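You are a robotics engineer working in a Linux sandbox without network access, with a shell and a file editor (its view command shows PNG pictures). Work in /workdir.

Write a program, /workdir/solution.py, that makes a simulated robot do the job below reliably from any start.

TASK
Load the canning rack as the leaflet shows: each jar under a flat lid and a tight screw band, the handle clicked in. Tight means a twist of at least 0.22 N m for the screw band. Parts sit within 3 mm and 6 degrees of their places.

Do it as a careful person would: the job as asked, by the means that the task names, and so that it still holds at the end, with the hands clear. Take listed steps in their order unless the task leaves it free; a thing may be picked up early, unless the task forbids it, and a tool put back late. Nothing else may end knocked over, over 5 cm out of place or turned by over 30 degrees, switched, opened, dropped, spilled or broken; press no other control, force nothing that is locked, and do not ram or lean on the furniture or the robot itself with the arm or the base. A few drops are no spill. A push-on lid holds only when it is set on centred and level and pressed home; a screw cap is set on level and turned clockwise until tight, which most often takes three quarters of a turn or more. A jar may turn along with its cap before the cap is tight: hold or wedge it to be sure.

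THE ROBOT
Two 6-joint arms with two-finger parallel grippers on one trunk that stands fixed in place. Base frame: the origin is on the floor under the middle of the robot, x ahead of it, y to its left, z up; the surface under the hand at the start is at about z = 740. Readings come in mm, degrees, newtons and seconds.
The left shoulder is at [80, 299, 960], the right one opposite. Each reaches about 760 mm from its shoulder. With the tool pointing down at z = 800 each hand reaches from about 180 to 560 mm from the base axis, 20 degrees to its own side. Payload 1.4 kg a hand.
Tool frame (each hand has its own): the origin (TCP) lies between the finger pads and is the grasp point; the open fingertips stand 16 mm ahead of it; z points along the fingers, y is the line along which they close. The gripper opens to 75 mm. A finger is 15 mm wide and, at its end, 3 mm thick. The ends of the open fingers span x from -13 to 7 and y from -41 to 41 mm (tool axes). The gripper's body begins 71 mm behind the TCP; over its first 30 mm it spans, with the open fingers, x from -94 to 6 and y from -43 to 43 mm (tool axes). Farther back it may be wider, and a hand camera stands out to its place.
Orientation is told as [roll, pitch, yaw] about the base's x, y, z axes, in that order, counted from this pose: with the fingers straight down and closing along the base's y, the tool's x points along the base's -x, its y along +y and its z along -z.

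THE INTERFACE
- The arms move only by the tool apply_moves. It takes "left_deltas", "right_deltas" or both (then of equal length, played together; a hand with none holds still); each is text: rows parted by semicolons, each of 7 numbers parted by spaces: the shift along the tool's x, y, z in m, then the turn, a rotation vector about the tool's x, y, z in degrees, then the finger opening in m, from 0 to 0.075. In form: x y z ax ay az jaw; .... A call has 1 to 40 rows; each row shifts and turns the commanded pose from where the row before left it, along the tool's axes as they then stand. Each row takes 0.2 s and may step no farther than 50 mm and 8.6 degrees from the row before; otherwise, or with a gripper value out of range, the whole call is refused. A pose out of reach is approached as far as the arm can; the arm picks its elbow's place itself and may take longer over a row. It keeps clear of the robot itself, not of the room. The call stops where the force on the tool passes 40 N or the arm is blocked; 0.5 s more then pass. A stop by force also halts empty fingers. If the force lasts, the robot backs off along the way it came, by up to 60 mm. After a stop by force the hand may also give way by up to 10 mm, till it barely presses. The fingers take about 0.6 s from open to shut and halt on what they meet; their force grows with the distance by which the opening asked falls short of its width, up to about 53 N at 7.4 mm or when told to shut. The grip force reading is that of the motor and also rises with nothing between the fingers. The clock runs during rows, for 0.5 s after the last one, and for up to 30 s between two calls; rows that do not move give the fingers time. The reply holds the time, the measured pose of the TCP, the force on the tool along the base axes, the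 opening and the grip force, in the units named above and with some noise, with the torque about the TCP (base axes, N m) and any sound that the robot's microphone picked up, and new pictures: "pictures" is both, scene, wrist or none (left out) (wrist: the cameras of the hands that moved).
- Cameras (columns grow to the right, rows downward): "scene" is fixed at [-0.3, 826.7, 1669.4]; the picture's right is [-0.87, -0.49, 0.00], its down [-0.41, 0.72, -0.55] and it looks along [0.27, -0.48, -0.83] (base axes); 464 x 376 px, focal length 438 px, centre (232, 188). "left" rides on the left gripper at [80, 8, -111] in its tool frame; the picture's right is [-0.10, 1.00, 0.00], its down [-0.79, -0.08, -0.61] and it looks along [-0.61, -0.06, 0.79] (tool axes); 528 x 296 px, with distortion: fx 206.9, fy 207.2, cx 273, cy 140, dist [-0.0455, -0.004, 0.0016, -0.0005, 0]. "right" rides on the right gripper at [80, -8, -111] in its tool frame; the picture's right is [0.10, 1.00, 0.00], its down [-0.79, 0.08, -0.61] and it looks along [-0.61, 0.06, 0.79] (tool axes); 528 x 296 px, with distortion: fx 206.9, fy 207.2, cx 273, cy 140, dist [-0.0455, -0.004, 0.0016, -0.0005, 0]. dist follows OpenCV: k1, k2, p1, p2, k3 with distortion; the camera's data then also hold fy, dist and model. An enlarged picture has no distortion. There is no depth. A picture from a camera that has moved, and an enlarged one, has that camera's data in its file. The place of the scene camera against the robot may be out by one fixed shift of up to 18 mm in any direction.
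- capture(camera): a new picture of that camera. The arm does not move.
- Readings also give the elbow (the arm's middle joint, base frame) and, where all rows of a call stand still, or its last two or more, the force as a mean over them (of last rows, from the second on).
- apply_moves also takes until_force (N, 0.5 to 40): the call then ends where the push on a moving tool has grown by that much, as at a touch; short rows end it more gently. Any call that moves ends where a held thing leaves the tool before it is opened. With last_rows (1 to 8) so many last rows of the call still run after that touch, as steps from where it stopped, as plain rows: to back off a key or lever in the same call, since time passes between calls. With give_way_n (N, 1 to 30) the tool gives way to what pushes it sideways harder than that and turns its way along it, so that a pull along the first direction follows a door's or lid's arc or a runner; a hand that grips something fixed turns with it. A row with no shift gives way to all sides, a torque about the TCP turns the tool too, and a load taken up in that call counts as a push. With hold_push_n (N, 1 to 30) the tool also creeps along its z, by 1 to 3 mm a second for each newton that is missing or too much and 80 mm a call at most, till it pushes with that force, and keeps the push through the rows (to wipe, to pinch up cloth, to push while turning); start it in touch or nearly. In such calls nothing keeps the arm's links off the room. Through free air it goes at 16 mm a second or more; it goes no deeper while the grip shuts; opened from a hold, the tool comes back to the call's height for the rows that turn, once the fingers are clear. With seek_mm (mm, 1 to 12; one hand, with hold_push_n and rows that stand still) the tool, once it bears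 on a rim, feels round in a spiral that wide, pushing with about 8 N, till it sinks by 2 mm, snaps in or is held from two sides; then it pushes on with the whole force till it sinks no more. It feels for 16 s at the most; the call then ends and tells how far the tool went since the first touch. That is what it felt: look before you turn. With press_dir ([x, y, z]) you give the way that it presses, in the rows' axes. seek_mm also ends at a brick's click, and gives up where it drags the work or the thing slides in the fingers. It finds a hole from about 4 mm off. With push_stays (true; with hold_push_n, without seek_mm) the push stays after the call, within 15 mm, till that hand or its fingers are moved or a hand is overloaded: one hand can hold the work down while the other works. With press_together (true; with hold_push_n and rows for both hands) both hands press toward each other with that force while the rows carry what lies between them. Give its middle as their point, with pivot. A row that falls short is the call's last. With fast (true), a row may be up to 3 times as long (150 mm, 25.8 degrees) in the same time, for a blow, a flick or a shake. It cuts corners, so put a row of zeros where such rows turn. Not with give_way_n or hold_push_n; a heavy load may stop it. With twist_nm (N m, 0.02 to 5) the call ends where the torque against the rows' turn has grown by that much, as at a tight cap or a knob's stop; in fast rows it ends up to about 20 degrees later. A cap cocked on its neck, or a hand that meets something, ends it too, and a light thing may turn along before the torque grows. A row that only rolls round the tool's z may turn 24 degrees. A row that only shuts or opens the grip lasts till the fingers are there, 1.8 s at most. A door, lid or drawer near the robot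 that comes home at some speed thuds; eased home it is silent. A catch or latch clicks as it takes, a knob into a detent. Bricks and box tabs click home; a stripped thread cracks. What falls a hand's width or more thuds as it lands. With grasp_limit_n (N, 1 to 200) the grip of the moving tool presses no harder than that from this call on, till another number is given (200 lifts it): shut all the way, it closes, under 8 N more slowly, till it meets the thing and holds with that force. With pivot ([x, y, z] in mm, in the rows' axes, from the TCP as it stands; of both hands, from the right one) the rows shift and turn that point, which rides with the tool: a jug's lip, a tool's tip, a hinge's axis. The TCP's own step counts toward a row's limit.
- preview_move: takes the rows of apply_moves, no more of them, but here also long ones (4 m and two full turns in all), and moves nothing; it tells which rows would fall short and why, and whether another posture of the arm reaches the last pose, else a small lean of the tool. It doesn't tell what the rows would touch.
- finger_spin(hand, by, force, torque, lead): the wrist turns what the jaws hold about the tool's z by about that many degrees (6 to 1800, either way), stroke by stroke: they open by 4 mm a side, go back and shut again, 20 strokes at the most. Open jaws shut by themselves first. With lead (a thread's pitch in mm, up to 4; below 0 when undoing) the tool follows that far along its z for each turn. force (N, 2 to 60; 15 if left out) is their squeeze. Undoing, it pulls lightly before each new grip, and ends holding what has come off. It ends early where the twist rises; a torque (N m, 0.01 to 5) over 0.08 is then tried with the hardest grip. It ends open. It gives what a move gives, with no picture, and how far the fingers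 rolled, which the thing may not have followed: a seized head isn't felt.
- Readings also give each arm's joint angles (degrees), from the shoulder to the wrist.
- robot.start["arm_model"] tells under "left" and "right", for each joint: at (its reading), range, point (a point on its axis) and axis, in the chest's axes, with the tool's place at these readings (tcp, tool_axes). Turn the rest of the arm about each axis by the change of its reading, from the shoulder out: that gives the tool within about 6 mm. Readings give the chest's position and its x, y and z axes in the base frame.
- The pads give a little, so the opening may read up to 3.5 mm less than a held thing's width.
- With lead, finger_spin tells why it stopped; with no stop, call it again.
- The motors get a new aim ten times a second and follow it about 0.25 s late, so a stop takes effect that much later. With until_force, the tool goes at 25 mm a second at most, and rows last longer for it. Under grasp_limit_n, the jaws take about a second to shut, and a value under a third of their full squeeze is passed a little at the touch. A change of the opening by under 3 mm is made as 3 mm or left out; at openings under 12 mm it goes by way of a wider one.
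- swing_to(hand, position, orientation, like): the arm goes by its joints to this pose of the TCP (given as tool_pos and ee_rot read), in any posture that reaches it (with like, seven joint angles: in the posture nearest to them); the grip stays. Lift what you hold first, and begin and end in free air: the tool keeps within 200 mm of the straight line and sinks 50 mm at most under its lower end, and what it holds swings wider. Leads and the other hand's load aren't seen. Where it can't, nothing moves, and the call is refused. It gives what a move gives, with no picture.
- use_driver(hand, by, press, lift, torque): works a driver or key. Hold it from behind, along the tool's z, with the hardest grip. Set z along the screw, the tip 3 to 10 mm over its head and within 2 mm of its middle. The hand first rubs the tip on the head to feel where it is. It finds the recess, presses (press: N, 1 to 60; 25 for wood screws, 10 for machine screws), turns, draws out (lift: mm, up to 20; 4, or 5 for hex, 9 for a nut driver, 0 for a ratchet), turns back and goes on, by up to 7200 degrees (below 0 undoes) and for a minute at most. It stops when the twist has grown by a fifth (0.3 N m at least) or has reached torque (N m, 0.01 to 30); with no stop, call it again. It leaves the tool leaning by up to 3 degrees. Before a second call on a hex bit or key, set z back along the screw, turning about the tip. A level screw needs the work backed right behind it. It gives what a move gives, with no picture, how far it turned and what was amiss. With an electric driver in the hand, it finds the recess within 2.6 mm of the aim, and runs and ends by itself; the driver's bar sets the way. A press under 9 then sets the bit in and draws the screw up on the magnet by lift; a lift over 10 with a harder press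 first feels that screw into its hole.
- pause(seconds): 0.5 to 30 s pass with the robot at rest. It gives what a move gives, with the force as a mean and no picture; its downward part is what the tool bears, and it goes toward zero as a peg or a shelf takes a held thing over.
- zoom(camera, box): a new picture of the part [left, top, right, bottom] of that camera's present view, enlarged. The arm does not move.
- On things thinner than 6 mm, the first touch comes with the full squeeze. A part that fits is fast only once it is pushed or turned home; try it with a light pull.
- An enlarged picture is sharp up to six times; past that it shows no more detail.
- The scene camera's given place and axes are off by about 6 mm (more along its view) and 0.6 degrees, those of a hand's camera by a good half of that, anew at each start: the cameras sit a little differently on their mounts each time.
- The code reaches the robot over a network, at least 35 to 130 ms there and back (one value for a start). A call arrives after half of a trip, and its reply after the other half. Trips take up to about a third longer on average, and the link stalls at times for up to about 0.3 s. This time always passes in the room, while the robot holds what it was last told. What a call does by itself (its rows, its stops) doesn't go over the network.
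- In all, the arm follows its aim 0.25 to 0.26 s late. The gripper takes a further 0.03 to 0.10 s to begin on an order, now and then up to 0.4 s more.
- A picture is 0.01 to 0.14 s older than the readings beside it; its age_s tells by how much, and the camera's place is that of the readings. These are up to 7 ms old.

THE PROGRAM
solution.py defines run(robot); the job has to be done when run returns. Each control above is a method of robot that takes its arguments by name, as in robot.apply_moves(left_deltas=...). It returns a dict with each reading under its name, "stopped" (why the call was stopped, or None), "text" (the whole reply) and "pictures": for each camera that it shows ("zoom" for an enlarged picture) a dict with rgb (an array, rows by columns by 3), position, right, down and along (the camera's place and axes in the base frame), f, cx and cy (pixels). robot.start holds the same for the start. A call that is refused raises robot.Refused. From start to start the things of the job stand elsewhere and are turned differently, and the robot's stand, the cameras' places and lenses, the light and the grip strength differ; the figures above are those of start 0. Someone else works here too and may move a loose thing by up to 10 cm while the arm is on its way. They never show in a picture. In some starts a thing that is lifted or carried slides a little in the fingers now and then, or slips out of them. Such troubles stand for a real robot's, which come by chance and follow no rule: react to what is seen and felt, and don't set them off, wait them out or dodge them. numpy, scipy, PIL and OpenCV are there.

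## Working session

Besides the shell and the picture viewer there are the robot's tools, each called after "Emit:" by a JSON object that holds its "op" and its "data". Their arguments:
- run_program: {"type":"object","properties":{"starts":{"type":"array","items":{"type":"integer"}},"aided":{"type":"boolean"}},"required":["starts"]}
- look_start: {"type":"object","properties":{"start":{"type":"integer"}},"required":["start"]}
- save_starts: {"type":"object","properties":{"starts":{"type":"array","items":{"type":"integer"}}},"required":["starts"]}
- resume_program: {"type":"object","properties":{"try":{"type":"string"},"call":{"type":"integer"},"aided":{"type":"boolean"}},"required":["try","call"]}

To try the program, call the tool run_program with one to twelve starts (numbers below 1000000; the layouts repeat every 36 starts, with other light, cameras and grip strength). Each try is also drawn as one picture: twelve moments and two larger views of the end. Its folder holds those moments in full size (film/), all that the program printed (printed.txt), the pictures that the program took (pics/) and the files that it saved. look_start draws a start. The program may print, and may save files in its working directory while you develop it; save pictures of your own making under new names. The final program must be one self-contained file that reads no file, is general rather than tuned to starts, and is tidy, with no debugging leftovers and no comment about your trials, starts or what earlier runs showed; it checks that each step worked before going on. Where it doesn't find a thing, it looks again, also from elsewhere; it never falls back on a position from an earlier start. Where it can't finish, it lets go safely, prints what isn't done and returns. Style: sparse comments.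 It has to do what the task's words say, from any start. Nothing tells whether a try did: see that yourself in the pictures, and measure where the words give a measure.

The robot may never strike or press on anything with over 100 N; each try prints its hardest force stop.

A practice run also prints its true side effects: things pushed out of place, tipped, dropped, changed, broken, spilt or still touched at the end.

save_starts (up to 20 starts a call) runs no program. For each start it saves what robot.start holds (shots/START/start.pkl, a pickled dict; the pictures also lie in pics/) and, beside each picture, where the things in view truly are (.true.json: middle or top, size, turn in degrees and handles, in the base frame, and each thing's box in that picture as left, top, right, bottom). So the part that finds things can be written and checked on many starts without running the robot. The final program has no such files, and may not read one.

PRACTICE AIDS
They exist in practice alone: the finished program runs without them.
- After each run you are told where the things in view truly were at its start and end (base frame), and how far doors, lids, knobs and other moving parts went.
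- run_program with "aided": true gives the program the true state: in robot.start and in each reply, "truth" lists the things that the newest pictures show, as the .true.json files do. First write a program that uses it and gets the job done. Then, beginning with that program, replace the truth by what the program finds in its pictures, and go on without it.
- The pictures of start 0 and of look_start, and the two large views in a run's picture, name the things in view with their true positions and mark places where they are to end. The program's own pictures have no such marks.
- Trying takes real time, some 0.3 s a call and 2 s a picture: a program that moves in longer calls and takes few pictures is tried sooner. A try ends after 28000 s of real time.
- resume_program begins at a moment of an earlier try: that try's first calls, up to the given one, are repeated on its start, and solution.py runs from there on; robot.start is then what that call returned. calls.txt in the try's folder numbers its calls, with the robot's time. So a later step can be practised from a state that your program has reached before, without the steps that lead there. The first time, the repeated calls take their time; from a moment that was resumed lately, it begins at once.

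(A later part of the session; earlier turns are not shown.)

```bash
cd /workdir/dev; cat m_job.py; cat m_dev.py
```

```text
# ---------------------------------------------------------------- knowing the table

RADIUS = {"jar": 28.0, "lid": 24.5, "band": 27.5, "handle": 14.0, "lying": 46.0, "post": 12.0}
HEIGHT = {"jar": 74.0, "lid": 5.0, "band": 14.0, "handle": 160.0}
LEVEL = {"jar": BOARD + 74, "lid": BOARD + 22, "band": BOARD + 11}
GRIP_DEPTH = {"jar": 30.0, "lid": 3.5, "band": 9.0, "handle": 27.0}
GRIP_WIDTH = {"jar": (51, 58), "lid": (44.5, 50), "band": (50.5, 56.5), "handle": (22, 30)}
SOCKET_TOP, RING_TOP, JAR_TOP, LID_TOP, BAND_TOP = PLATE + np.array([24, 31, 74, 76.4, 79.3])
EMPTY, JAR, LID, BAND, THREADED, TIGHT = range(6)
TWIST = 0.52
TILTS = (-10, -5, 0, 5, 10, 15, 20, 25, 30, 34, 38, 41, 44, 46)
# Hand, distance and bearing from the arm's base, height, tilt, turn of the hand
JAR_VIEWS = [("left", 290, 25, 990, 0, 0), ("left", 430, 20, 990, 12, 0), ("left", 420, 48, 990, 15, 0),
             ("left", 270, 58, 990, 0, 0), ("left", 380, 72, 990, 10, 0), ("left", 480, 35, 980, 25, 0),
             ("left", 220, 35, 990, -8, 0), ("left", 400, 5, 1000, 15, 30)]
LID_VIEWS = [("left", 330, -40, 960, 0, 0), ("left", 450, -42, 940, 12, 0), ("left", 400, -60, 950, 8, 0),
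             ("left", 470, -26, 940, 18, 0), ("left", 250, -55, 960, -5, 0), ("left", 520, -45, 920, 22, 0)]
RIGHT_VIEWS = [("right", 330, 25, 960, 0, 0), ("right", 450, 15, 940, 15, 0), ("right", 450, 35, 940, 15, 0),
               ("right", 430, 52, 940, 20, 0), ("right", 400, 50, 960, 0, 70), ("right", 400, 50, 960, 10, -30)]
FAR_VIEWS = [("right", 530, 15, 900, 22, 0), ("right", 530, 33, 900, 22, 0), ("right", 400, 5, 930, 5, 0)]
PARKED = {"left": ("left", 260, 45, 1010, 0, 0), "right": ("right", 250, -30, 1010, 0, 0)}


@dataclass(eq=False)
class Thing:
    kind: str
    place: np.ndarray
    merit: float = 1.0
    axis: np.ndarray = field(default_factory=lambda: UP)

    @property
    def lean(self):
        return lean_of(self.axis)


def grip_point(kind, tilt):
    """Where the middle of a thing's top lies in the tool's axes when it is held well."""
    down = np.array([np.sin(np.radians(tilt)), 0, np.cos(np.radians(tilt))])
    return np.array([np.clip(tilt / 20, -0.5, 1) * 3.5 - 0.5, 0, 15.5]) - GRIP_DEPTH[kind] * down


def solid(kind):
    if kind == "handle":
        return np.concatenate([circle(14), circle(14, -37)] + [circle(4, z, 90) for z in np.linspace(-60, -HEIGHT[kind], 6)])
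    return np.r_[circle(RADIUS[kind]), circle(RADIUS[kind], -HEIGHT[kind])]


class Table:
    """What stands where, and how the arms get about without touching it."""

    def __init__(self, robot):
        self.left, self.right = Arm(robot, "left"), Arm(robot, "right")
        self.rack, self.plate = None, PLATE
        self.things, self.spots = [], []
        self.levels = {kind: [z] for kind, z in LEVEL.items()}
        self.stage = [EMPTY] * 6
        self.working = self.right

    def ring(self, k, z):
        return at_height(self.rack, z + self.plate - PLATE) + polar(RING_RADIUS, self.rack[2] + 60 * k)

    def socket(self):
        return at_height(self.rack, SOCKET_TOP + self.plate - PLATE)

    def loose(self, kind):
        return [t for t in self.things if t.kind == kind]

    def obstacles(self, skip=None):
        rows = [(*t.place[:2], RADIUS[t.kind], t.place[2] + 28 * (t.kind == "lying")) for t in self.things]
        rows += [(*self.ring(k, 0)[:2], 29, JAR_TOP + 5) for k in range(6) if self.stage[k] > EMPTY]
        rows = [r for r in rows if skip is None or flat(r[:2] - skip[:2]) > 15]
        return np.array(rows + [(0, 0, 0, 0) if self.rack is None else (*self.rack[:2], 125, RING_TOP)])

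    def gap(self, arm, poses, obstacles, opening, carried=True):
        """The least distance between the hand, in any of these poses, and what stands about."""
        fingers, body = arm.shape(opening)
        local = np.r_[body, arm.held if carried else arm.held[:0], fingers]
        points = np.array([p + local @ axes.T for p, axes in poses])
        apart = np.maximum(flat(points[..., None, :2] - obstacles[:, :2]) - obstacles[:, 2], points[..., None, 2] - obstacles[:, 3])
        return min(apart.min(), points[:, :-len(fingers), 2].min() - BOARD)

    def travel(self, arm, p, axes, wait=4):
        """Moves through free air, as low and direct as what stands about allows."""
        if self.working is not arm:
            self.park(self.working)
            self.working = arm
        start, end, obstacles = arm.pose(), (arm.drawn_in(p, axes), axes), self.obstacles()
        wanted = min(25, self.gap(arm, [start], obstacles, arm.jaw), self.gap(arm, [end], obstacles, arm.jaw)) - 1
        local = np.concatenate([*arm.shape(arm.jaw), arm.held])
        over_jars = JAR_TOP + 32 - min((local @ a.T)[:, 2].min() for _, a in (start, end))
        ways = [(0, 999), (35, 999), (70, 999), (35, 340), (110, 999), (110, 340), (170, 340)]
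        paths = []
        for lift, lane in [(-999, 999)] * bool(flat(end[0] - start[0]) < 50) + ways:
            z = min(over_jars + lift, 1030)
            raised = [(arm.drawn_in(at_height(q, max(q[2], z)), a, lane), a) for q, a in (start, end)]
            corners = [start] + [c for c, e in zip(raised, (start, end)) if np.linalg.norm(c[0] - e[0]) > 8] + [end]
            path = [pose for a, b in zip(corners, corners[1:]) for pose in [a] * (a is not start) + arm.line(a, b, 40)]
            fine = [pose for a, b in zip(corners, corners[1:]) for pose in arm.line(a, b, 10)]
            paths.append((self.gap(arm, fine, obstacles, arm.jaw) - 50 * (not all(arm.reaches(*q, 0) for q in path)), path))
            if paths[-1][0] >= wanted:
                break
        gap, path = max(paths, key=lambda option: option[0])
        self.log("travel", len(paths), gap, wanted)  #D
        arm.follow(path, wait)

    def go(self, viewpoint, wait=5):
        hand, distance, turn, z, tilt, yaw = viewpoint
        arm = getattr(self, hand)
        self.travel(arm, at_height(arm.base, z) + polar(distance, turn), tool(turn + yaw, tilt), wait)
        return arm

    def park(self, arm):
        self.working = arm
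        self.go(PARKED[arm.hand], 0)

    def standing(self):
        """The jars on the board and in the rack, which hide what is behind them."""
        tops = [t.place for t in self.loose("jar")] + [self.ring(k, JAR_TOP + 3) for k in range(6) if self.stage[k] > EMPTY]
        return [top + solid("jar") for top in tops]

    def allowed(self, p):
        """On the table and within reach, but neither on the rack nor on the leaflet behind it."""
        dx, dy = p[:2] - self.rack[:2]
        near = min(self.left.distance(p), self.right.distance(p)) < 730
        return near and p[0] > 170 and np.hypot(dx, dy) > 130 and not (dx > 130 and -130 < dy < 170)

    def note(self, kind, merit, place):
        same = [t for t in self.loose(kind) if flat(t.place - place) < 1.4 * RADIUS[kind] + 5]
        if all(merit > t.merit for t in same):
            self.things = [t for t in self.things if t not in same] + [Thing(kind, place, merit)]

    def scan(self, view, kinds):
        for kind in kinds:
            if kind == "handle":
                found = find_knob(view, self.allowed)
            elif kind == "lying":
                found = find_lying(view.without(*self.standing()), self.allowed)
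            else:
                found = [fit for z in self.levels[kind] for fit in find_round(view, kind, z, self.allowed)]
            for fit in found:
                self.note(kind, *fit[:2])
        self.log("scan", [(t.kind, t.place, t.merit) for t in self.things if t.kind in kinds])  #D

    def search(self, viewpoints, kinds, enough, enlarged=False):
        for viewpoint in viewpoints:
            if enough():
                break
            arm = self.go(viewpoint)
            for box in ([70, 0, 290, 135], [240, 0, 460, 135], [170, 90, 380, 215]) if enlarged else (None,):
                self.scan(arm.blinded(View(arm.picture(box), *arm.camera())), kinds)

    def forget(self, *kinds):
        self.things = [t for t in self.things if t.kind not in kinds]

    def aim_at(self, arm, target, yaw, tilt, distance, lowest):
        """Brings the camera to where the target shows in the free half of its picture."""
        for extra in range(0, 30, 3):
            axes = tool(arm.heading(target) + yaw, tilt + extra)
            p = target - axes @ (arm.mount + distance * np.array([-0.3, 0, 0.954]))
            p[2] = max(p[2], lowest)
            if arm.reaches(p, axes):
                break
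        self.travel(arm, p, axes, 6)

    def rack_view(self, arm, radius=135):
        return arm.look(at_height(self.rack, PLATE) + circle(radius))

    def calibrate_left(self):
        arm, sightings, fingers = self.left, [], False
        arm.model = arm.PRIOR.copy()
        for distance, turn, tilt in ((300, -8, 0), (400, -8, 10), (300, 20, 0), (300, -35, 0), (230, -8, 0), (450, -8, 20)):
            self.go(("left", distance, turn, 1000, tilt, 0), 6)
            fingers = fingers or arm.find_fingers()
            view = arm.look()
            found = match_rack(view, arm.base + polar(distance + 90, turn), 260, np.arange(0, 60, 3))
            if found and fingers:
                sightings.append(arm.sighting(view, *found))
                self.rack, _ = arm.calibrate(sightings, found[0], False)
                break
        else:
            raise Failed("the rack is not to be seen")
        plans = [(70, 0, 300), (35, 15, 260), (0, 25, 240), (-70, 0, 300), (0, 0, 230), (-40, 10, 280), (0, -8, 300), (50, 5, 320)]
        for count, (yaw, tilt, distance) in enumerate(plans):
            if count >= 5 and len(sightings) >= 6:
                break
            self.aim_at(arm, at_height(self.rack, PLATE), yaw, tilt, distance, 885 if abs(yaw) < 30 else 935)
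            view = self.rack_view(arm, 160 if count == 0 else 135)
            found = match_rack(view, self.rack, 190, self.rack[2] + np.array([-6, -3, 0, 3, 6]))
            if found:
                sightings.append(arm.sighting(view, *found))
                self.rack, misfit = arm.calibrate(sightings, self.rack, False)
                self.log("cal", len(found[1]), self.rack, misfit)  #D
                if misfit > 2.5:
                    raise Failed("the rack has moved while the arm was measured by it")
        if len(sightings) < 4:
            raise Failed("the rack shows too seldom to measure the arm by it")

    def calibrate_right(self):
        arm, sightings, views, fingers = self.right, [], [], False
        arm.model = arm.PRIOR.copy()
        for viewpoint in RIGHT_VIEWS:
            self.go(viewpoint, 6)
            fingers = fingers or arm.find_fingers()
            views.append((arm.look(), arm.state()))
            view = self.rack_view(arm, 145 if sightings else 175)
            found = match_rack(view, self.rack, 210, self.rack[2] + np.array([-6, -3, 0, 3, 6]))
            if found:
                sightings.append(arm.sighting(view, *found))
                _, misfit = arm.calibrate(sightings, self.rack, True)
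                self.log("cal right", len(found[1]), misfit)  #D
        before = self.rack
        self.find_rack()
        if flat(self.rack - before) > 8:
            raise Failed("the rack has moved while the arm was measured by it")
        for view, state in views[:4]:
            self.scan(view.placed(*arm.camera(state)), ("lid", "band"))

    def track(self, view, within=14, turn=3.0, least=4):
        rack, plate, count = track_rack(view.without(*self.standing()), self.rack, within, turn)
        self.log("track", count, rack - self.rack, plate)  #D
        if count >= least:
            self.rack, self.plate = rack, plate
        return count >= least

    def find_rack(self):
        """Looks for the rack again, where it was and round about."""
        for yaw, tilt, distance in ((0, 0, 300), (40, 5, 300), (-40, 5, 300), (0, 15, 330)):
            self.aim_at(self.left, at_height(self.rack, PLATE), yaw, tilt, distance, 900 if len(self.left.held) == 0 else 950)
            if self.track(self.rack_view(self.left, 150), 20, 6.0, 5) or self.track(self.left.look(), 120, 28.0, 7):
                return
        raise Failed("the rack is not to be seen")

    def stance(self, arm, kind, place, tilts, lift=25.0, opening=75.0, across=None, top=None, margin=3.0):
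        """Cost, yaw and tilt of the best way for the hand to be round a thing at this place."""
        obstacles, best = self.obstacles(place), None
        for tilt in tilts:
            for turn in (0, 15, -15, 30, -30, 45, -45, 60, -60, 75, -75, 90, -90):
                yaw = arm.heading(place) + turn
                axes = tool(yaw, tilt)
                cost = abs(tilt - 10) + 0.15 * abs(turn) + (0 if across is None else 150 * abs(axes[:, 1] @ across))
                p = place - axes @ (grip_point(kind, tilt) if top is None else top)
                if (best is None or cost < best[0]) and arm.reaches(p, axes, margin) and arm.reaches(p + lift * UP, axes, margin - 3):
                    gap = self.gap(arm, [(p, axes), (p + 15 * UP, axes)], obstacles, opening, False)
                    cost += 4 * max(0, 10 - gap)
                    if gap > 0 and (best is None or cost < best[0]):
                        best = cost, yaw, tilt
        return best

    def free_spots(self, near, needed=42):
        """Level places where things have stood, and between them, with the roomiest and nearest first."""
        known = [s for s in self.spots if flat(s - near) < 330]
        pairs = itertools.combinations_with_replacement(known, 2)
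        places = [at_height((a + b) / 2, BOARD) for a, b in pairs if flat(a - b) < 220]
        obstacles = self.obstacles()
        room = [(flat(p[:2] - obstacles[:, :2]) - obstacles[:, 2]).min() for p in places]
        order = np.argsort([self.left.distance(p) - 6 * min(r, needed + 13) for p, r in zip(places, room)])
        return [places[i] for i in order if room[i] > needed]




import pickle, time, traceback
class Logged:
    def __init__(self, robot):
        self._r = robot; self.start = robot.start; self.Refused = robot.Refused; self._n = 0; self.note = None; self.clock = 0; self.truth = []
        self._f = open('log.pkl', 'wb'); self._put('start', {}, robot.start)
    def _put(self, name, kw, r):
        d = dict(r); d['wall'] = time.time(); d['cpu'] = time.process_time(); d['note'] = self.note; self.note = None; d['pictures'] = {c: {k: v for k, v in p.items() if k != 'rgb'} for c, p in (r.get('pictures') or {}).items()}
        self.clock = r.get('clock', self.clock)
        if r.get('pictures'): self.truth = r.get('truth') or []
        pickle.dump((self._n, name, kw, d), self._f); self._f.flush()
    def __getattr__(self, name):
        fn = getattr(self._r, name)
        def call(**kw):
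            self._n += 1
            try: r = fn(**kw)
            except self.Refused as e:
                LOG.write(f"{self._n} !! refused {name} {e}\n"); self._put(name, kw, dict(text=str(e))); raise
            self._put(name, kw, r)
            extra = [l for l in r.get('text', '').splitlines() if not l.startswith(('left_', 'right_', 'clock', 'chest', 'left joints', 'right joints', 'head pan', 'stops so far'))]
            if name not in ('zoom', 'capture', 'preview_move') and (r.get('stopped') or extra): LOG.write(f"{self._n} !! {name} {r.get('stopped')} {extra}\n")
            return r
        return call
LOG = open('notes.txt', 'w', buffering=1); STATES = open('states.pkl', 'wb')
def fmt(v):
    if isinstance(v, (float, np.floating)): return f'{v:.2f}'
    if isinstance(v, np.ndarray): return '[' + ' '.join(f'{x:.{2 if np.abs(v).max() < 1.5 else 1}f}' for x in v.ravel()) + ']'
    if isinstance(v, (list, tuple)): return '(' + ' '.join(map(fmt, v)) + ')'
    return str(v)
def _log(self, *a):
    r = self.left.robot; LOG.write(f'{r._n} {r.clock:.0f}s ' + ' '.join(map(fmt, a)) + '\n')
def _true(self, name, near):
    c = [t for t in self.left.robot.truth if name in t['name']]
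    if not c: return None
    t = min(c, key=lambda t: flat(np.array(t['centre']) - near)); return [int(v) for v in t['centre'] + [t['yaw'], t['tilt']]]
def _peek(self, near):
    if not AIDED: return ''
    self.left.picture([200, 20, 340, 160]); j, b, r = _true(self, 'jelly', near), _true(self, 'band', near), _true(self, 'rack', near)
    return 'jar', j, 'band', b, 'rel', j and b and wrap(b[3] - j[3]), 'rack', r
def _save(self):
    strip = lambda a: {k: v for k, v in a.__dict__.items() if k not in ("robot", "lens", "reply")}
    d = {k: v for k, v in self.__dict__.items() if k not in ('left', 'right', 'working', 'things', 'hold')}
    pickle.dump((self.left.robot._n, dict(job=d, things=[t.__dict__ for t in self.things], working=self.working.hand, left=strip(self.left), right=strip(self.right))), STATES); STATES.flush()
def _load(self, st):
    self.__dict__.update(st['job']); self.things = [Thing(**t) for t in st['things']]; self.working = getattr(self, st['working'])
    self.left.__dict__.update(st['left']); self.right.__dict__.update(st['right'])
Table.log, Table.peek, Table.true, Table.save, Table.restore = _log, _peek, _true, _save, _load
_look = Arm.look
def _look_logged(self, *c):
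    self.robot.note = dict(camera=self.camera(), pose=self.pose(), width=self.width); return _look(self, *c)
Arm.look = _look_logged
AIDED = False
def begin(robot):
    global AIDED
    AIDED = 'truth' in robot.start
    if len(robot.start.get('pictures') or {}) < 3:
        robot.start = dict(robot.start, pictures={h: robot.capture(camera=h)['pictures'][h] for h in ('left', 'right')})
    return Job(Logged(robot))
def guarded(job, f, *a):
    job.save(); job.log('==', f.__name__, *[x for x in a if isinstance(x, (int, str))])
    try: f(*a); return True
    except Exception as e:
        job.log('EXC', traceback.format_exc() if not isinstance(e, Failed) else e); print(f.__name__, a, repr(e)); return False
```

```bash
cd /workdir/dev; sed -n 1,380p m_work.py
```

```text
# ---------------------------------------------------------------- taking and putting down

@dataclass
class Hold:
    """A thing in the hand: the middle of its top and its axis in the tool's axes, and where it came from."""
    kind: str
    top: np.ndarray
    axis: np.ndarray
    origin: np.ndarray
    failures: int = 0

    @property
    def tilt(self):
        """The hand's tilt that holds it upright."""
        return float(np.degrees(np.arctan2(-self.axis[0], -self.axis[2])))

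    @property
    def foot(self):
        return self.top - HEIGHT[self.kind] * self.axis


class Handling(Table):
    """Finds loose things, takes them and moves them about on the boards."""

    def __init__(self, robot):
        super().__init__(robot)
        self.hold = None

    def locate(self, arm, kind, guess, within=16, depth=6.0):
        """Top and axis of a thing that should be near the guess."""
        reach = RADIUS[kind] + within + 4
        view = arm.look(guess + circle(reach, 4), guess + circle(reach, -40 if kind == "handle" else -10))
        if kind == "handle":
            merit, centre = measure_knob(view, guess, within, depth)
            self.log("locate", kind, centre, merit)  #D
            return (view.onto(centre, (centre[2] + KNOB_TOP) / 2), UP) if merit > 0.45 else None
        centre, axes, share = measure(view, kind, guess, within, depth)
        coloured = coloured_like(view, kind, centre, axes, guess[2] > JAR_TOP - 15)
        self.log("locate", kind, centre, share, lean_of(axes[:, 2]), coloured)  #D
        return (centre, axes[:, 2]) if share > (0.5 if coloured else 0.85) else None

    def holding(self, arm, kind):
        low, high = GRIP_WIDTH[kind]
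        return low < arm.width < high

    def release(self, arm, opening=75.0):
        arm.load, arm.held, self.hold = 0.0, arm.held[:0], None
        arm.grip(opening)

    def close_on(self, arm, thing, kind, top, axis):
        """Shuts the fingers on a thing whose top and axis are given, and lifts it."""
        arm.grip(0.0)
        self.log("width", arm.width)  #D
        if not self.holding(arm, kind):
            raise Failed(f"the fingers missed the {kind}")
        self.things.remove(thing)
        if kind == "lid" and abs(top[2] - LEVEL[kind]) < 8:
            self.things.append(Thing("post", top - 3 * UP))
        if abs(top[2] - LEVEL.get(kind, 0) - 2) < 6 and thing.lean < 3:
            self.spots.append(top)
        p, axes = arm.pose()
        top, axis = (top - p) @ axes * [1, 0, 1], axis @ axes * [1, 0, 1]
        self.hold = Hold(kind, top, axis / np.linalg.norm(axis), thing.place)
        arm.load = {"jar": 2.5, "handle": 0.7}.get(kind, 0.0)
        arm.held = top + solid(kind) @ levelling(self.hold.axis)
        arm.rise(45 if kind == "handle" else 32, 10.0)

    def pick(self, arm, thing, tilts):
        """Looks at a thing from close by and takes it; tells whether it was there."""
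        kind = thing.kind
        above = GRIP_DEPTH[kind] + (35 if kind == "lid" else 28)
        arm.jaw = 75.0
        for _ in range(3):
            plan = self.stance(arm, kind, thing.place, tilts, across=thing.axis * [1, 1, 0] if thing.lean > 5 else None)
            if plan is None:
                return False
            axes, top = tool(*plan[1:]), grip_point(kind, plan[2])
            self.travel(arm, thing.place + above * UP - axes @ top, axes)
            found = self.locate(arm, kind, thing.place, 22 if kind == "handle" else 16)
            if found is None:
                self.look_about(arm, thing)
                return False
            same = flat(found[0] - thing.place) < 10 and (thing.lean > 5 or lean_of(found[1]) < 5)
            thing.place, thing.axis, thing.merit = *found, max(thing.merit, 0.9)
            if same:
                break
        self.log("pick", arm.hand, kind, thing.place, plan)  #D
        place = thing.place + GRIP_DEPTH[kind] * (UP - thing.axis)
        arm.settle(place + (GRIP_DEPTH[kind] + 7) * UP, top, axes, 2.5, 6.0, 20.0)
        arm.settle(place, top, axes, 1.5, {"lid": 1.4, "band": 2.0}.get(kind, 4.0))
        self.log("at", arm.point(top) - place)  #D
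        self.close_on(arm, thing, kind, thing.place, thing.axis)
        return True

    def look_about(self, arm, missing):
        """Searches from higher up where a thing has gone; what shows at its old place is trusted less."""
        self.things.remove(missing)
        self.aim_at(arm, missing.place, 0, 0, 260, 960)
        self.scan(arm.look(), (missing.kind,))
        for thing in self.loose(missing.kind):
            if flat(thing.place - missing.place) < 12:
                thing.merit = min(thing.merit, missing.merit) - 0.2
        self.things = [t for t in self.things if t.merit > 0.1]

    def check_hold(self, arm, view):
        """Measures anew how the thing sits in the fingers."""
        hold, (p, axes) = self.hold, arm.pose()
        if not self.holding(arm, hold.kind):
            raise Failed(f"the {hold.kind} has slipped out")
        centre, own, share = measure(view, hold.kind, p + axes @ hold.top, 10, 4.0, levelling(axes @ hold.axis).T)
        self.log("hold", hold.top, (centre - p) @ axes, share, rotvec(own))  #D
        if share > 0.55:
            hold.top, hold.axis = (centre - p) @ axes, own[:, 2] @ axes

    def put_down(self, arm, places):
        """Stands the held thing with its top at the first of these places that suits."""
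        hold = self.hold
        for place in places:
            plan = self.stance(arm, hold.kind, place, [hold.tilt], top=hold.top)
            if plan:
                axes = tool(*plan[1:])
                self.travel(arm, place + 35 * UP - axes @ hold.top, axes, 1)
                arm.settle(place + 8 * UP, hold.top, axes, 1.0 if hold.kind == "lid" else 4.0, 5.0)
                arm.move(place - (1 if hold.kind == "lid" else 6) * UP - axes @ hold.top, axes, 4.0, 1)
                self.log("put down", hold.kind, place, arm.point(hold.top) - place)  #D
                self.things = [t for t in self.things if t.kind != "post" or flat(t.place - place) > 10]
                self.things.append(Thing(hold.kind, at_height(arm.point(hold.top), place[2]), 2.0))
                self.release(arm)
                arm.rise(GRIP_DEPTH[hold.kind] + 25)
                return
        raise Failed(f"no room to put the {hold.kind} down")

    def resting_places(self):
        """Where the top of the held thing could stand, those nearest to the left arm first."""
        kind, origin = self.hold.kind, self.hold.origin
        if kind == "handle":
            return [origin]
        if kind == "lid":
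            return sorted((t.place + 3 * UP for t in self.loose("post")), key=self.left.distance)
        return [spot + HEIGHT[kind] * UP for spot in self.free_spots(origin)]

    def find(self, kind):
        """The loose things of a kind; the table is searched if none is known."""
        views = {"jar": JAR_VIEWS, "handle": JAR_VIEWS, "lid": LID_VIEWS, "band": LID_VIEWS[:4] + FAR_VIEWS}[kind]
        kinds = ("jar", "lying") if kind == "jar" else (kind,)

        def any_of(least):
            return lambda: any(t.merit > least for k in kinds for t in self.loose(k))

        self.search(views, kinds, any_of(0.45))
        self.search(views, kinds, any_of(0), True)
        self.search(LID_VIEWS[:4] + JAR_VIEWS[:4], kinds, any_of(0))
        if not any_of(0)():
            raise Failed(f"no {kind} is to be seen")
        return [t for k in kinds for t in self.loose(k)]

    def suits(self, kind, target):
        """Whether what is held can be taken to the target as it is."""
        hold = self.hold
        fit = hold.kind == kind and self.working is self.left and (hold.failures < 2 or kind == "handle")
        return fit and self.stance(self.left, kind, target, [hold.tilt], 20, 64, top=hold.top) is not None

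    def fetch(self, kind, target):
        """Takes a thing of a kind in a way that suits the target; brings it nearer first if need be."""
        left = self.left
        tilts = [t for t in TILTS if self.stance(left, kind, target, [t], 30, 64, margin=5.0)]
        for _ in range(9):
            if self.hold and self.suits(kind, target):
                return
            if self.hold:
                places = self.resting_places()
                self.put_down(self.working, itertools.chain((p for p in places if self.stance(left, kind, p, tilts)), places))
            things = self.find(kind)
            sure = [t for t in things if t.merit > 0.45] or things
            upright = sorted((t for t in sure if t.kind == kind), key=lambda t: 20 * t.lean - left.distance(t.place))
            direct = next((t for t in upright if self.stance(left, kind, t.place, tilts)), None)
            options = [] if direct else [(plan[0], t, arm) for t in upright for arm in (left, self.right)
                                         for plan in [self.stance(arm, kind, t.place, TILTS)] if plan]
            if direct:
                self.pick(left, direct, tilts)
            elif options:
                _, thing, arm = min(options, key=lambda option: option[0])
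                self.pick(arm, thing, TILTS)
            elif upright:
                self.draw_nearer(upright[-1])
            else:
                self.stand_up(max(sure, key=lambda t: t.merit))
        raise Failed(f"no {kind} could be brought within reach")

    def draw_nearer(self, thing):
        """Drags a band that no hand can grip toward the nearer arm, with the shut fingertips inside it."""
        arm = min(self.left, self.right, key=lambda a: a.distance(thing.place))
        heading, tips = arm.heading(thing.place), np.array([0, 0, 15.5])
        self.aim_at(arm, thing.place, 0, 20, 230, 860)
        found = self.locate(arm, thing.kind, thing.place, 20)
        self.things.remove(thing)
        if found is None:
            return
        start = found[0] - polar(8, heading) - 6 * UP
        poses = (tool(heading, tilt) @ rz(roll) for tilt in range(40, 66, 3) for roll in (0, 70, -70))
        axes = next((a for a in poses if arm.reaches(start - a @ tips, a) and arm.reaches(start + 30 * UP - a @ tips, a, 0)
                     and self.gap(arm, [(start - a @ tips, a)], self.obstacles(), 0.0) > 3), None)
        if thing.kind != "band" or axes is None:
            raise Failed(f"a {thing.kind} is out of reach")
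        self.log("draw nearer", arm.hand, found[0])  #D
        arm.jaw = 0.0
        self.travel(arm, start + 30 * UP - axes @ tips, axes)
        arm.settle(start + 12 * UP, tips, axes, 2.0, 4.0)
        arm.settle(start, tips, axes, 3.0, 2.0)
        arm.move(start - polar(55, heading) - axes @ tips, axes, 8.0, 1, -2 * UP)
        arm.move(arm.pose()[0] + polar(6, heading) + 40 * UP, axes, 10.0, 0)
        arm.jaw = 75.0
        self.things.append(Thing("band", found[0] - polar(45, heading)))

    def lying_grips(self, arm, middle, mouth, lenient=True):
        """Ways to take a jar on its side, the easiest first: cost, the tool's pose, and whether it can then be stood up."""
        obstacles, grips = self.obstacles(middle), []
        skews = [(0, 0)] + [(s, r) for s in (0, 12, -12, 22, -22) for r in (0, 10, -10) if s or r] * lenient
        for (skew, roll), back, tilt, along in itertools.product(skews, (0, 1), range(-40, 51, 5), (6, -12)[:1 + lenient]):
            axes = rot(polar(roll, mouth)) @ tool(mouth + 180 * back + skew, tilt)
            p = middle + polar(along, mouth) - axes @ [-3, 0, 2]
            if arm.reaches(p, axes) and arm.reaches(p + 20 * UP, axes, 0):
                gap = self.gap(arm, [(p, axes), (p + 25 * UP, axes)], obstacles, 75.0, False)
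                stands = -45 <= (tilt - 90 if back else tilt + 90) <= 55 and not roll and along > 0
                if gap > 0:
                    cost = abs(skew) + abs(roll) - 0.5 * along + 0.2 * abs(tilt - 15) + 2 * max(0, 8 - gap) - 40 * stands
                    grips.append((cost, p, axes, stands))
        return sorted(grips, key=lambda grip: grip[0])

    def stand_up(self, thing):
        """Stands a lying jar on the board, or first lays it where the hand can do that."""
        arm = self.left
        arm.jaw = 75.0
        for _ in range(2):
            self.aim_at(arm, thing.place, 0, 0, 200, 880)
            view = arm.look(thing.place + circle(75, 30), thing.place + circle(75, -28))
            merit, middle, mouth = measure_lying(view, thing.place, 21)
            self.log("lying", merit, middle, mouth)  #D
            if merit < 0.4:
                return self.look_about(arm, thing)
            moved, thing.place = flat(middle - thing.place), middle
            if moved < 15:
                break
        grips = self.lying_grips(arm, middle, mouth)
        if not grips:
            raise Failed("the lying jar is out of reach")
        _, p, axes, stands = grips[0]
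        self.log("lying grip", grips[0][0], rotvec(axes @ DOWN), stands)  #D
        self.travel(arm, p + 65 * UP, axes, 1)
        arm.settle(p + 38 * UP, np.zeros(3), axes, 2.0, 6.0, 20.0)
        arm.settle(p, np.zeros(3), axes, 2.0, 3.0)
        self.close_on(arm, thing, "jar", middle + polar(37, mouth), polar(1, mouth))
        if stands:
            self.put_down(arm, self.resting_places())
        else:
            self.lay_down(arm)

    def lay_down(self, arm):
        """Lays the held jar where, and turned so that, it can be taken for standing up."""
        hold, axes = self.hold, arm.pose()[1]
        options, centre, across = [], hold.top - 37 * hold.axis, bearing(axes[:, 1])
        level = rz(90 - across) @ levelling(np.cross(axes[:, 1], polar(1, across + 90))) @ axes
        for spot, turn in itertools.product(self.free_spots(hold.origin, 55)[:8], range(-90, 91, 15)):
            axes = rz(arm.heading(spot) + turn) @ level
            p, mouth = spot + 28 * UP - axes @ centre, bearing(axes @ hold.axis)
            if arm.reaches(p, axes) and self.gap(arm, [(p, axes)], self.obstacles(), 75.0, False) > 3:
                count = sum(g[3] for d in (-12, 0, 12) for g in self.lying_grips(arm, spot + 28 * UP, mouth + d, False))
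                options.append((count, p, axes))
        count, p, axes = max(options, key=lambda option: option[0], default=[0] * 3)
        if not count:
            raise Failed("no room to turn the lying jar")
        self.log("lay down", count, p)  #D
        self.travel(arm, p + 35 * UP, axes, 1)
        arm.move(p + 8 * UP, axes)
        arm.move(p - 5 * UP, axes, 4.0, 1)
        arm.move(arm.pose()[0], wait=1)
        self.things.append(Thing("lying", at_height(arm.point(centre), BOARD + 28), 2.0))
        self.release(arm)
        arm.rise(60)

    def survey_jars(self):
        self.forget("jar", "lying", "handle")
        self.search(JAR_VIEWS[:4], ("jar", "handle"), lambda: False)
        self.search(JAR_VIEWS[4:], ("jar", "handle"), lambda: self.loose("handle"))

    def recover(self):
        """Gets the hand into free air, and looks for what it may have lost."""
        arm, hold = self.working, self.hold
        if hold:
            arm.grip(0.0)
        if hold and self.holding(arm, hold.kind):
            hold.failures += 1
            return arm.rise(50)
        last_seen = arm.pose()[0]
        self.release(arm)
        arm.rise(60)
        if hold and hold.kind in ("jar", "handle"):
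            self.survey_jars()
        elif hold:
            self.levels["lid"] = [LEVEL["lid"]] + [BOARD + 2] * (hold.kind == "lid" or len(self.levels["lid"]) > 1)
            for place in (hold.origin, last_seen):
                self.aim_at(arm, at_height(place, BOARD), 0, 0, 240, 930)
                self.scan(arm.look(), (hold.kind,))


# ---------------------------------------------------------------- the job

class Job(Handling):
    def __init__(self, robot):
        super().__init__(robot)
        self.prepared = self.handle_in = False

    def prepare(self):
        self.left.resync()
        self.right.resync()
        self.calibrate_left()
        self.calibrate_right()
        self.survey_jars()
        self.prepared = True

    def approach(self, target, ahead, above):
        """Carries the held thing to where the camera sees the target past it."""
        hold = self.hold
        plan = self.stance(self.left, hold.kind, target, [hold.tilt], 20, 64, top=hold.top)
        if plan is None:
            raise Failed(f"the {hold.kind} can't reach its place as it is held")
        axes = tool(*plan[1:])
        offset = -axes @ [ahead, 0, above]
        self.travel(self.left, target + at_height(offset, max(offset[2], 0.9 * above)) - axes @ hold.top, axes)
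        return axes

    def load_jar(self, k):
        arm = self.left
        self.fetch("jar", self.ring(k, JAR_TOP))
        hold = self.hold
        for attempt, shift in enumerate(([0, 0], [0, 0], [2.5, 0], [-2.5, 0], [0, 2.5], [0, -2.5])):
            axes = self.approach(self.ring(k, JAR_TOP), 20, 95)
            self.check_hold(arm, arm.look(arm.point(hold.top) + circle(38)))
            if not self.track(self.rack_view(arm).without(arm.point(hold.top) + 1.05 * solid("jar")), least=4 + attempt % 2):
                self.find_rack()
                axes = self.approach(self.ring(k, JAR_TOP), 0, 95)
            foot, ring = hold.foot, self.ring(k, RING_TOP) + [*shift, 0]
            if any(self.stage):
                arm.settle(ring + 52 * UP, foot, axes, 5.0, 9.0, 20.0)
            arm.settle(ring + 7 * UP, foot, axes, 0.8, 3.5, 15.0)
            self.log("over ring", arm.point(foot) - ring)  #D
            arm.move(ring - 14 * UP - axes @ foot, axes, 5.0, 2)
            self.log("in ring", arm.point(foot) - ring)  #D
            if arm.point(foot)[2] < ring[2] - 7:
                break
            arm.rise(30)
        else:
            raise Failed("the jar does not go into its ring")
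        arm.move(self.ring(k, PLATE - 4) - axes @ foot, axes, 6.0, 2)
        self.log("down", arm.point(foot) - self.ring(k, PLATE))  #D
        self.stage[k] = JAR
        self.release(arm)
        arm.rise(60, wait=3)
        found = self.locate(arm, "jar", self.ring(k, JAR_TOP), 8, 3.0)
        if found is None or flat(found[0] - self.ring(k, 0)) > 8:
            self.review(k)

    def over_jar(self, k, below):
        """Carries a lid or band over a jar; gives the top and axis of what is below, and the hand's axes that hold it level."""
        arm, hold = self.left, self.hold
        for _ in range(2):
            guess = self.ring(k, LID_TOP if below == "lid" else JAR_TOP)
            axes = self.approach(guess, 28, 42 + HEIGHT[hold.kind])
            view = arm.look(arm.point(hold.top) + circle(34), guess + circle(40), guess + circle(40, -10))
            self.check_hold(arm, view)
            view = view.without(arm.point(hold.top) + 1.03 * solid(hold.kind))
            centre, own, share = measure(view, below, guess, 12, 3.0)
            self.log("target", below, centre, centre - guess, share, rotvec(own))  #D
            if lean_of(axes @ hold.axis) > 6:
                continue
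            if share > (0.5 if coloured_like(view, below, centre, own) else 0.9):
                return centre, own[:, 2], levelling(axes @ hold.axis) @ axes
            self.find_rack()
        self.review(k)
        raise Failed(f"the {hold.kind} can't be lined up with its jar")
```

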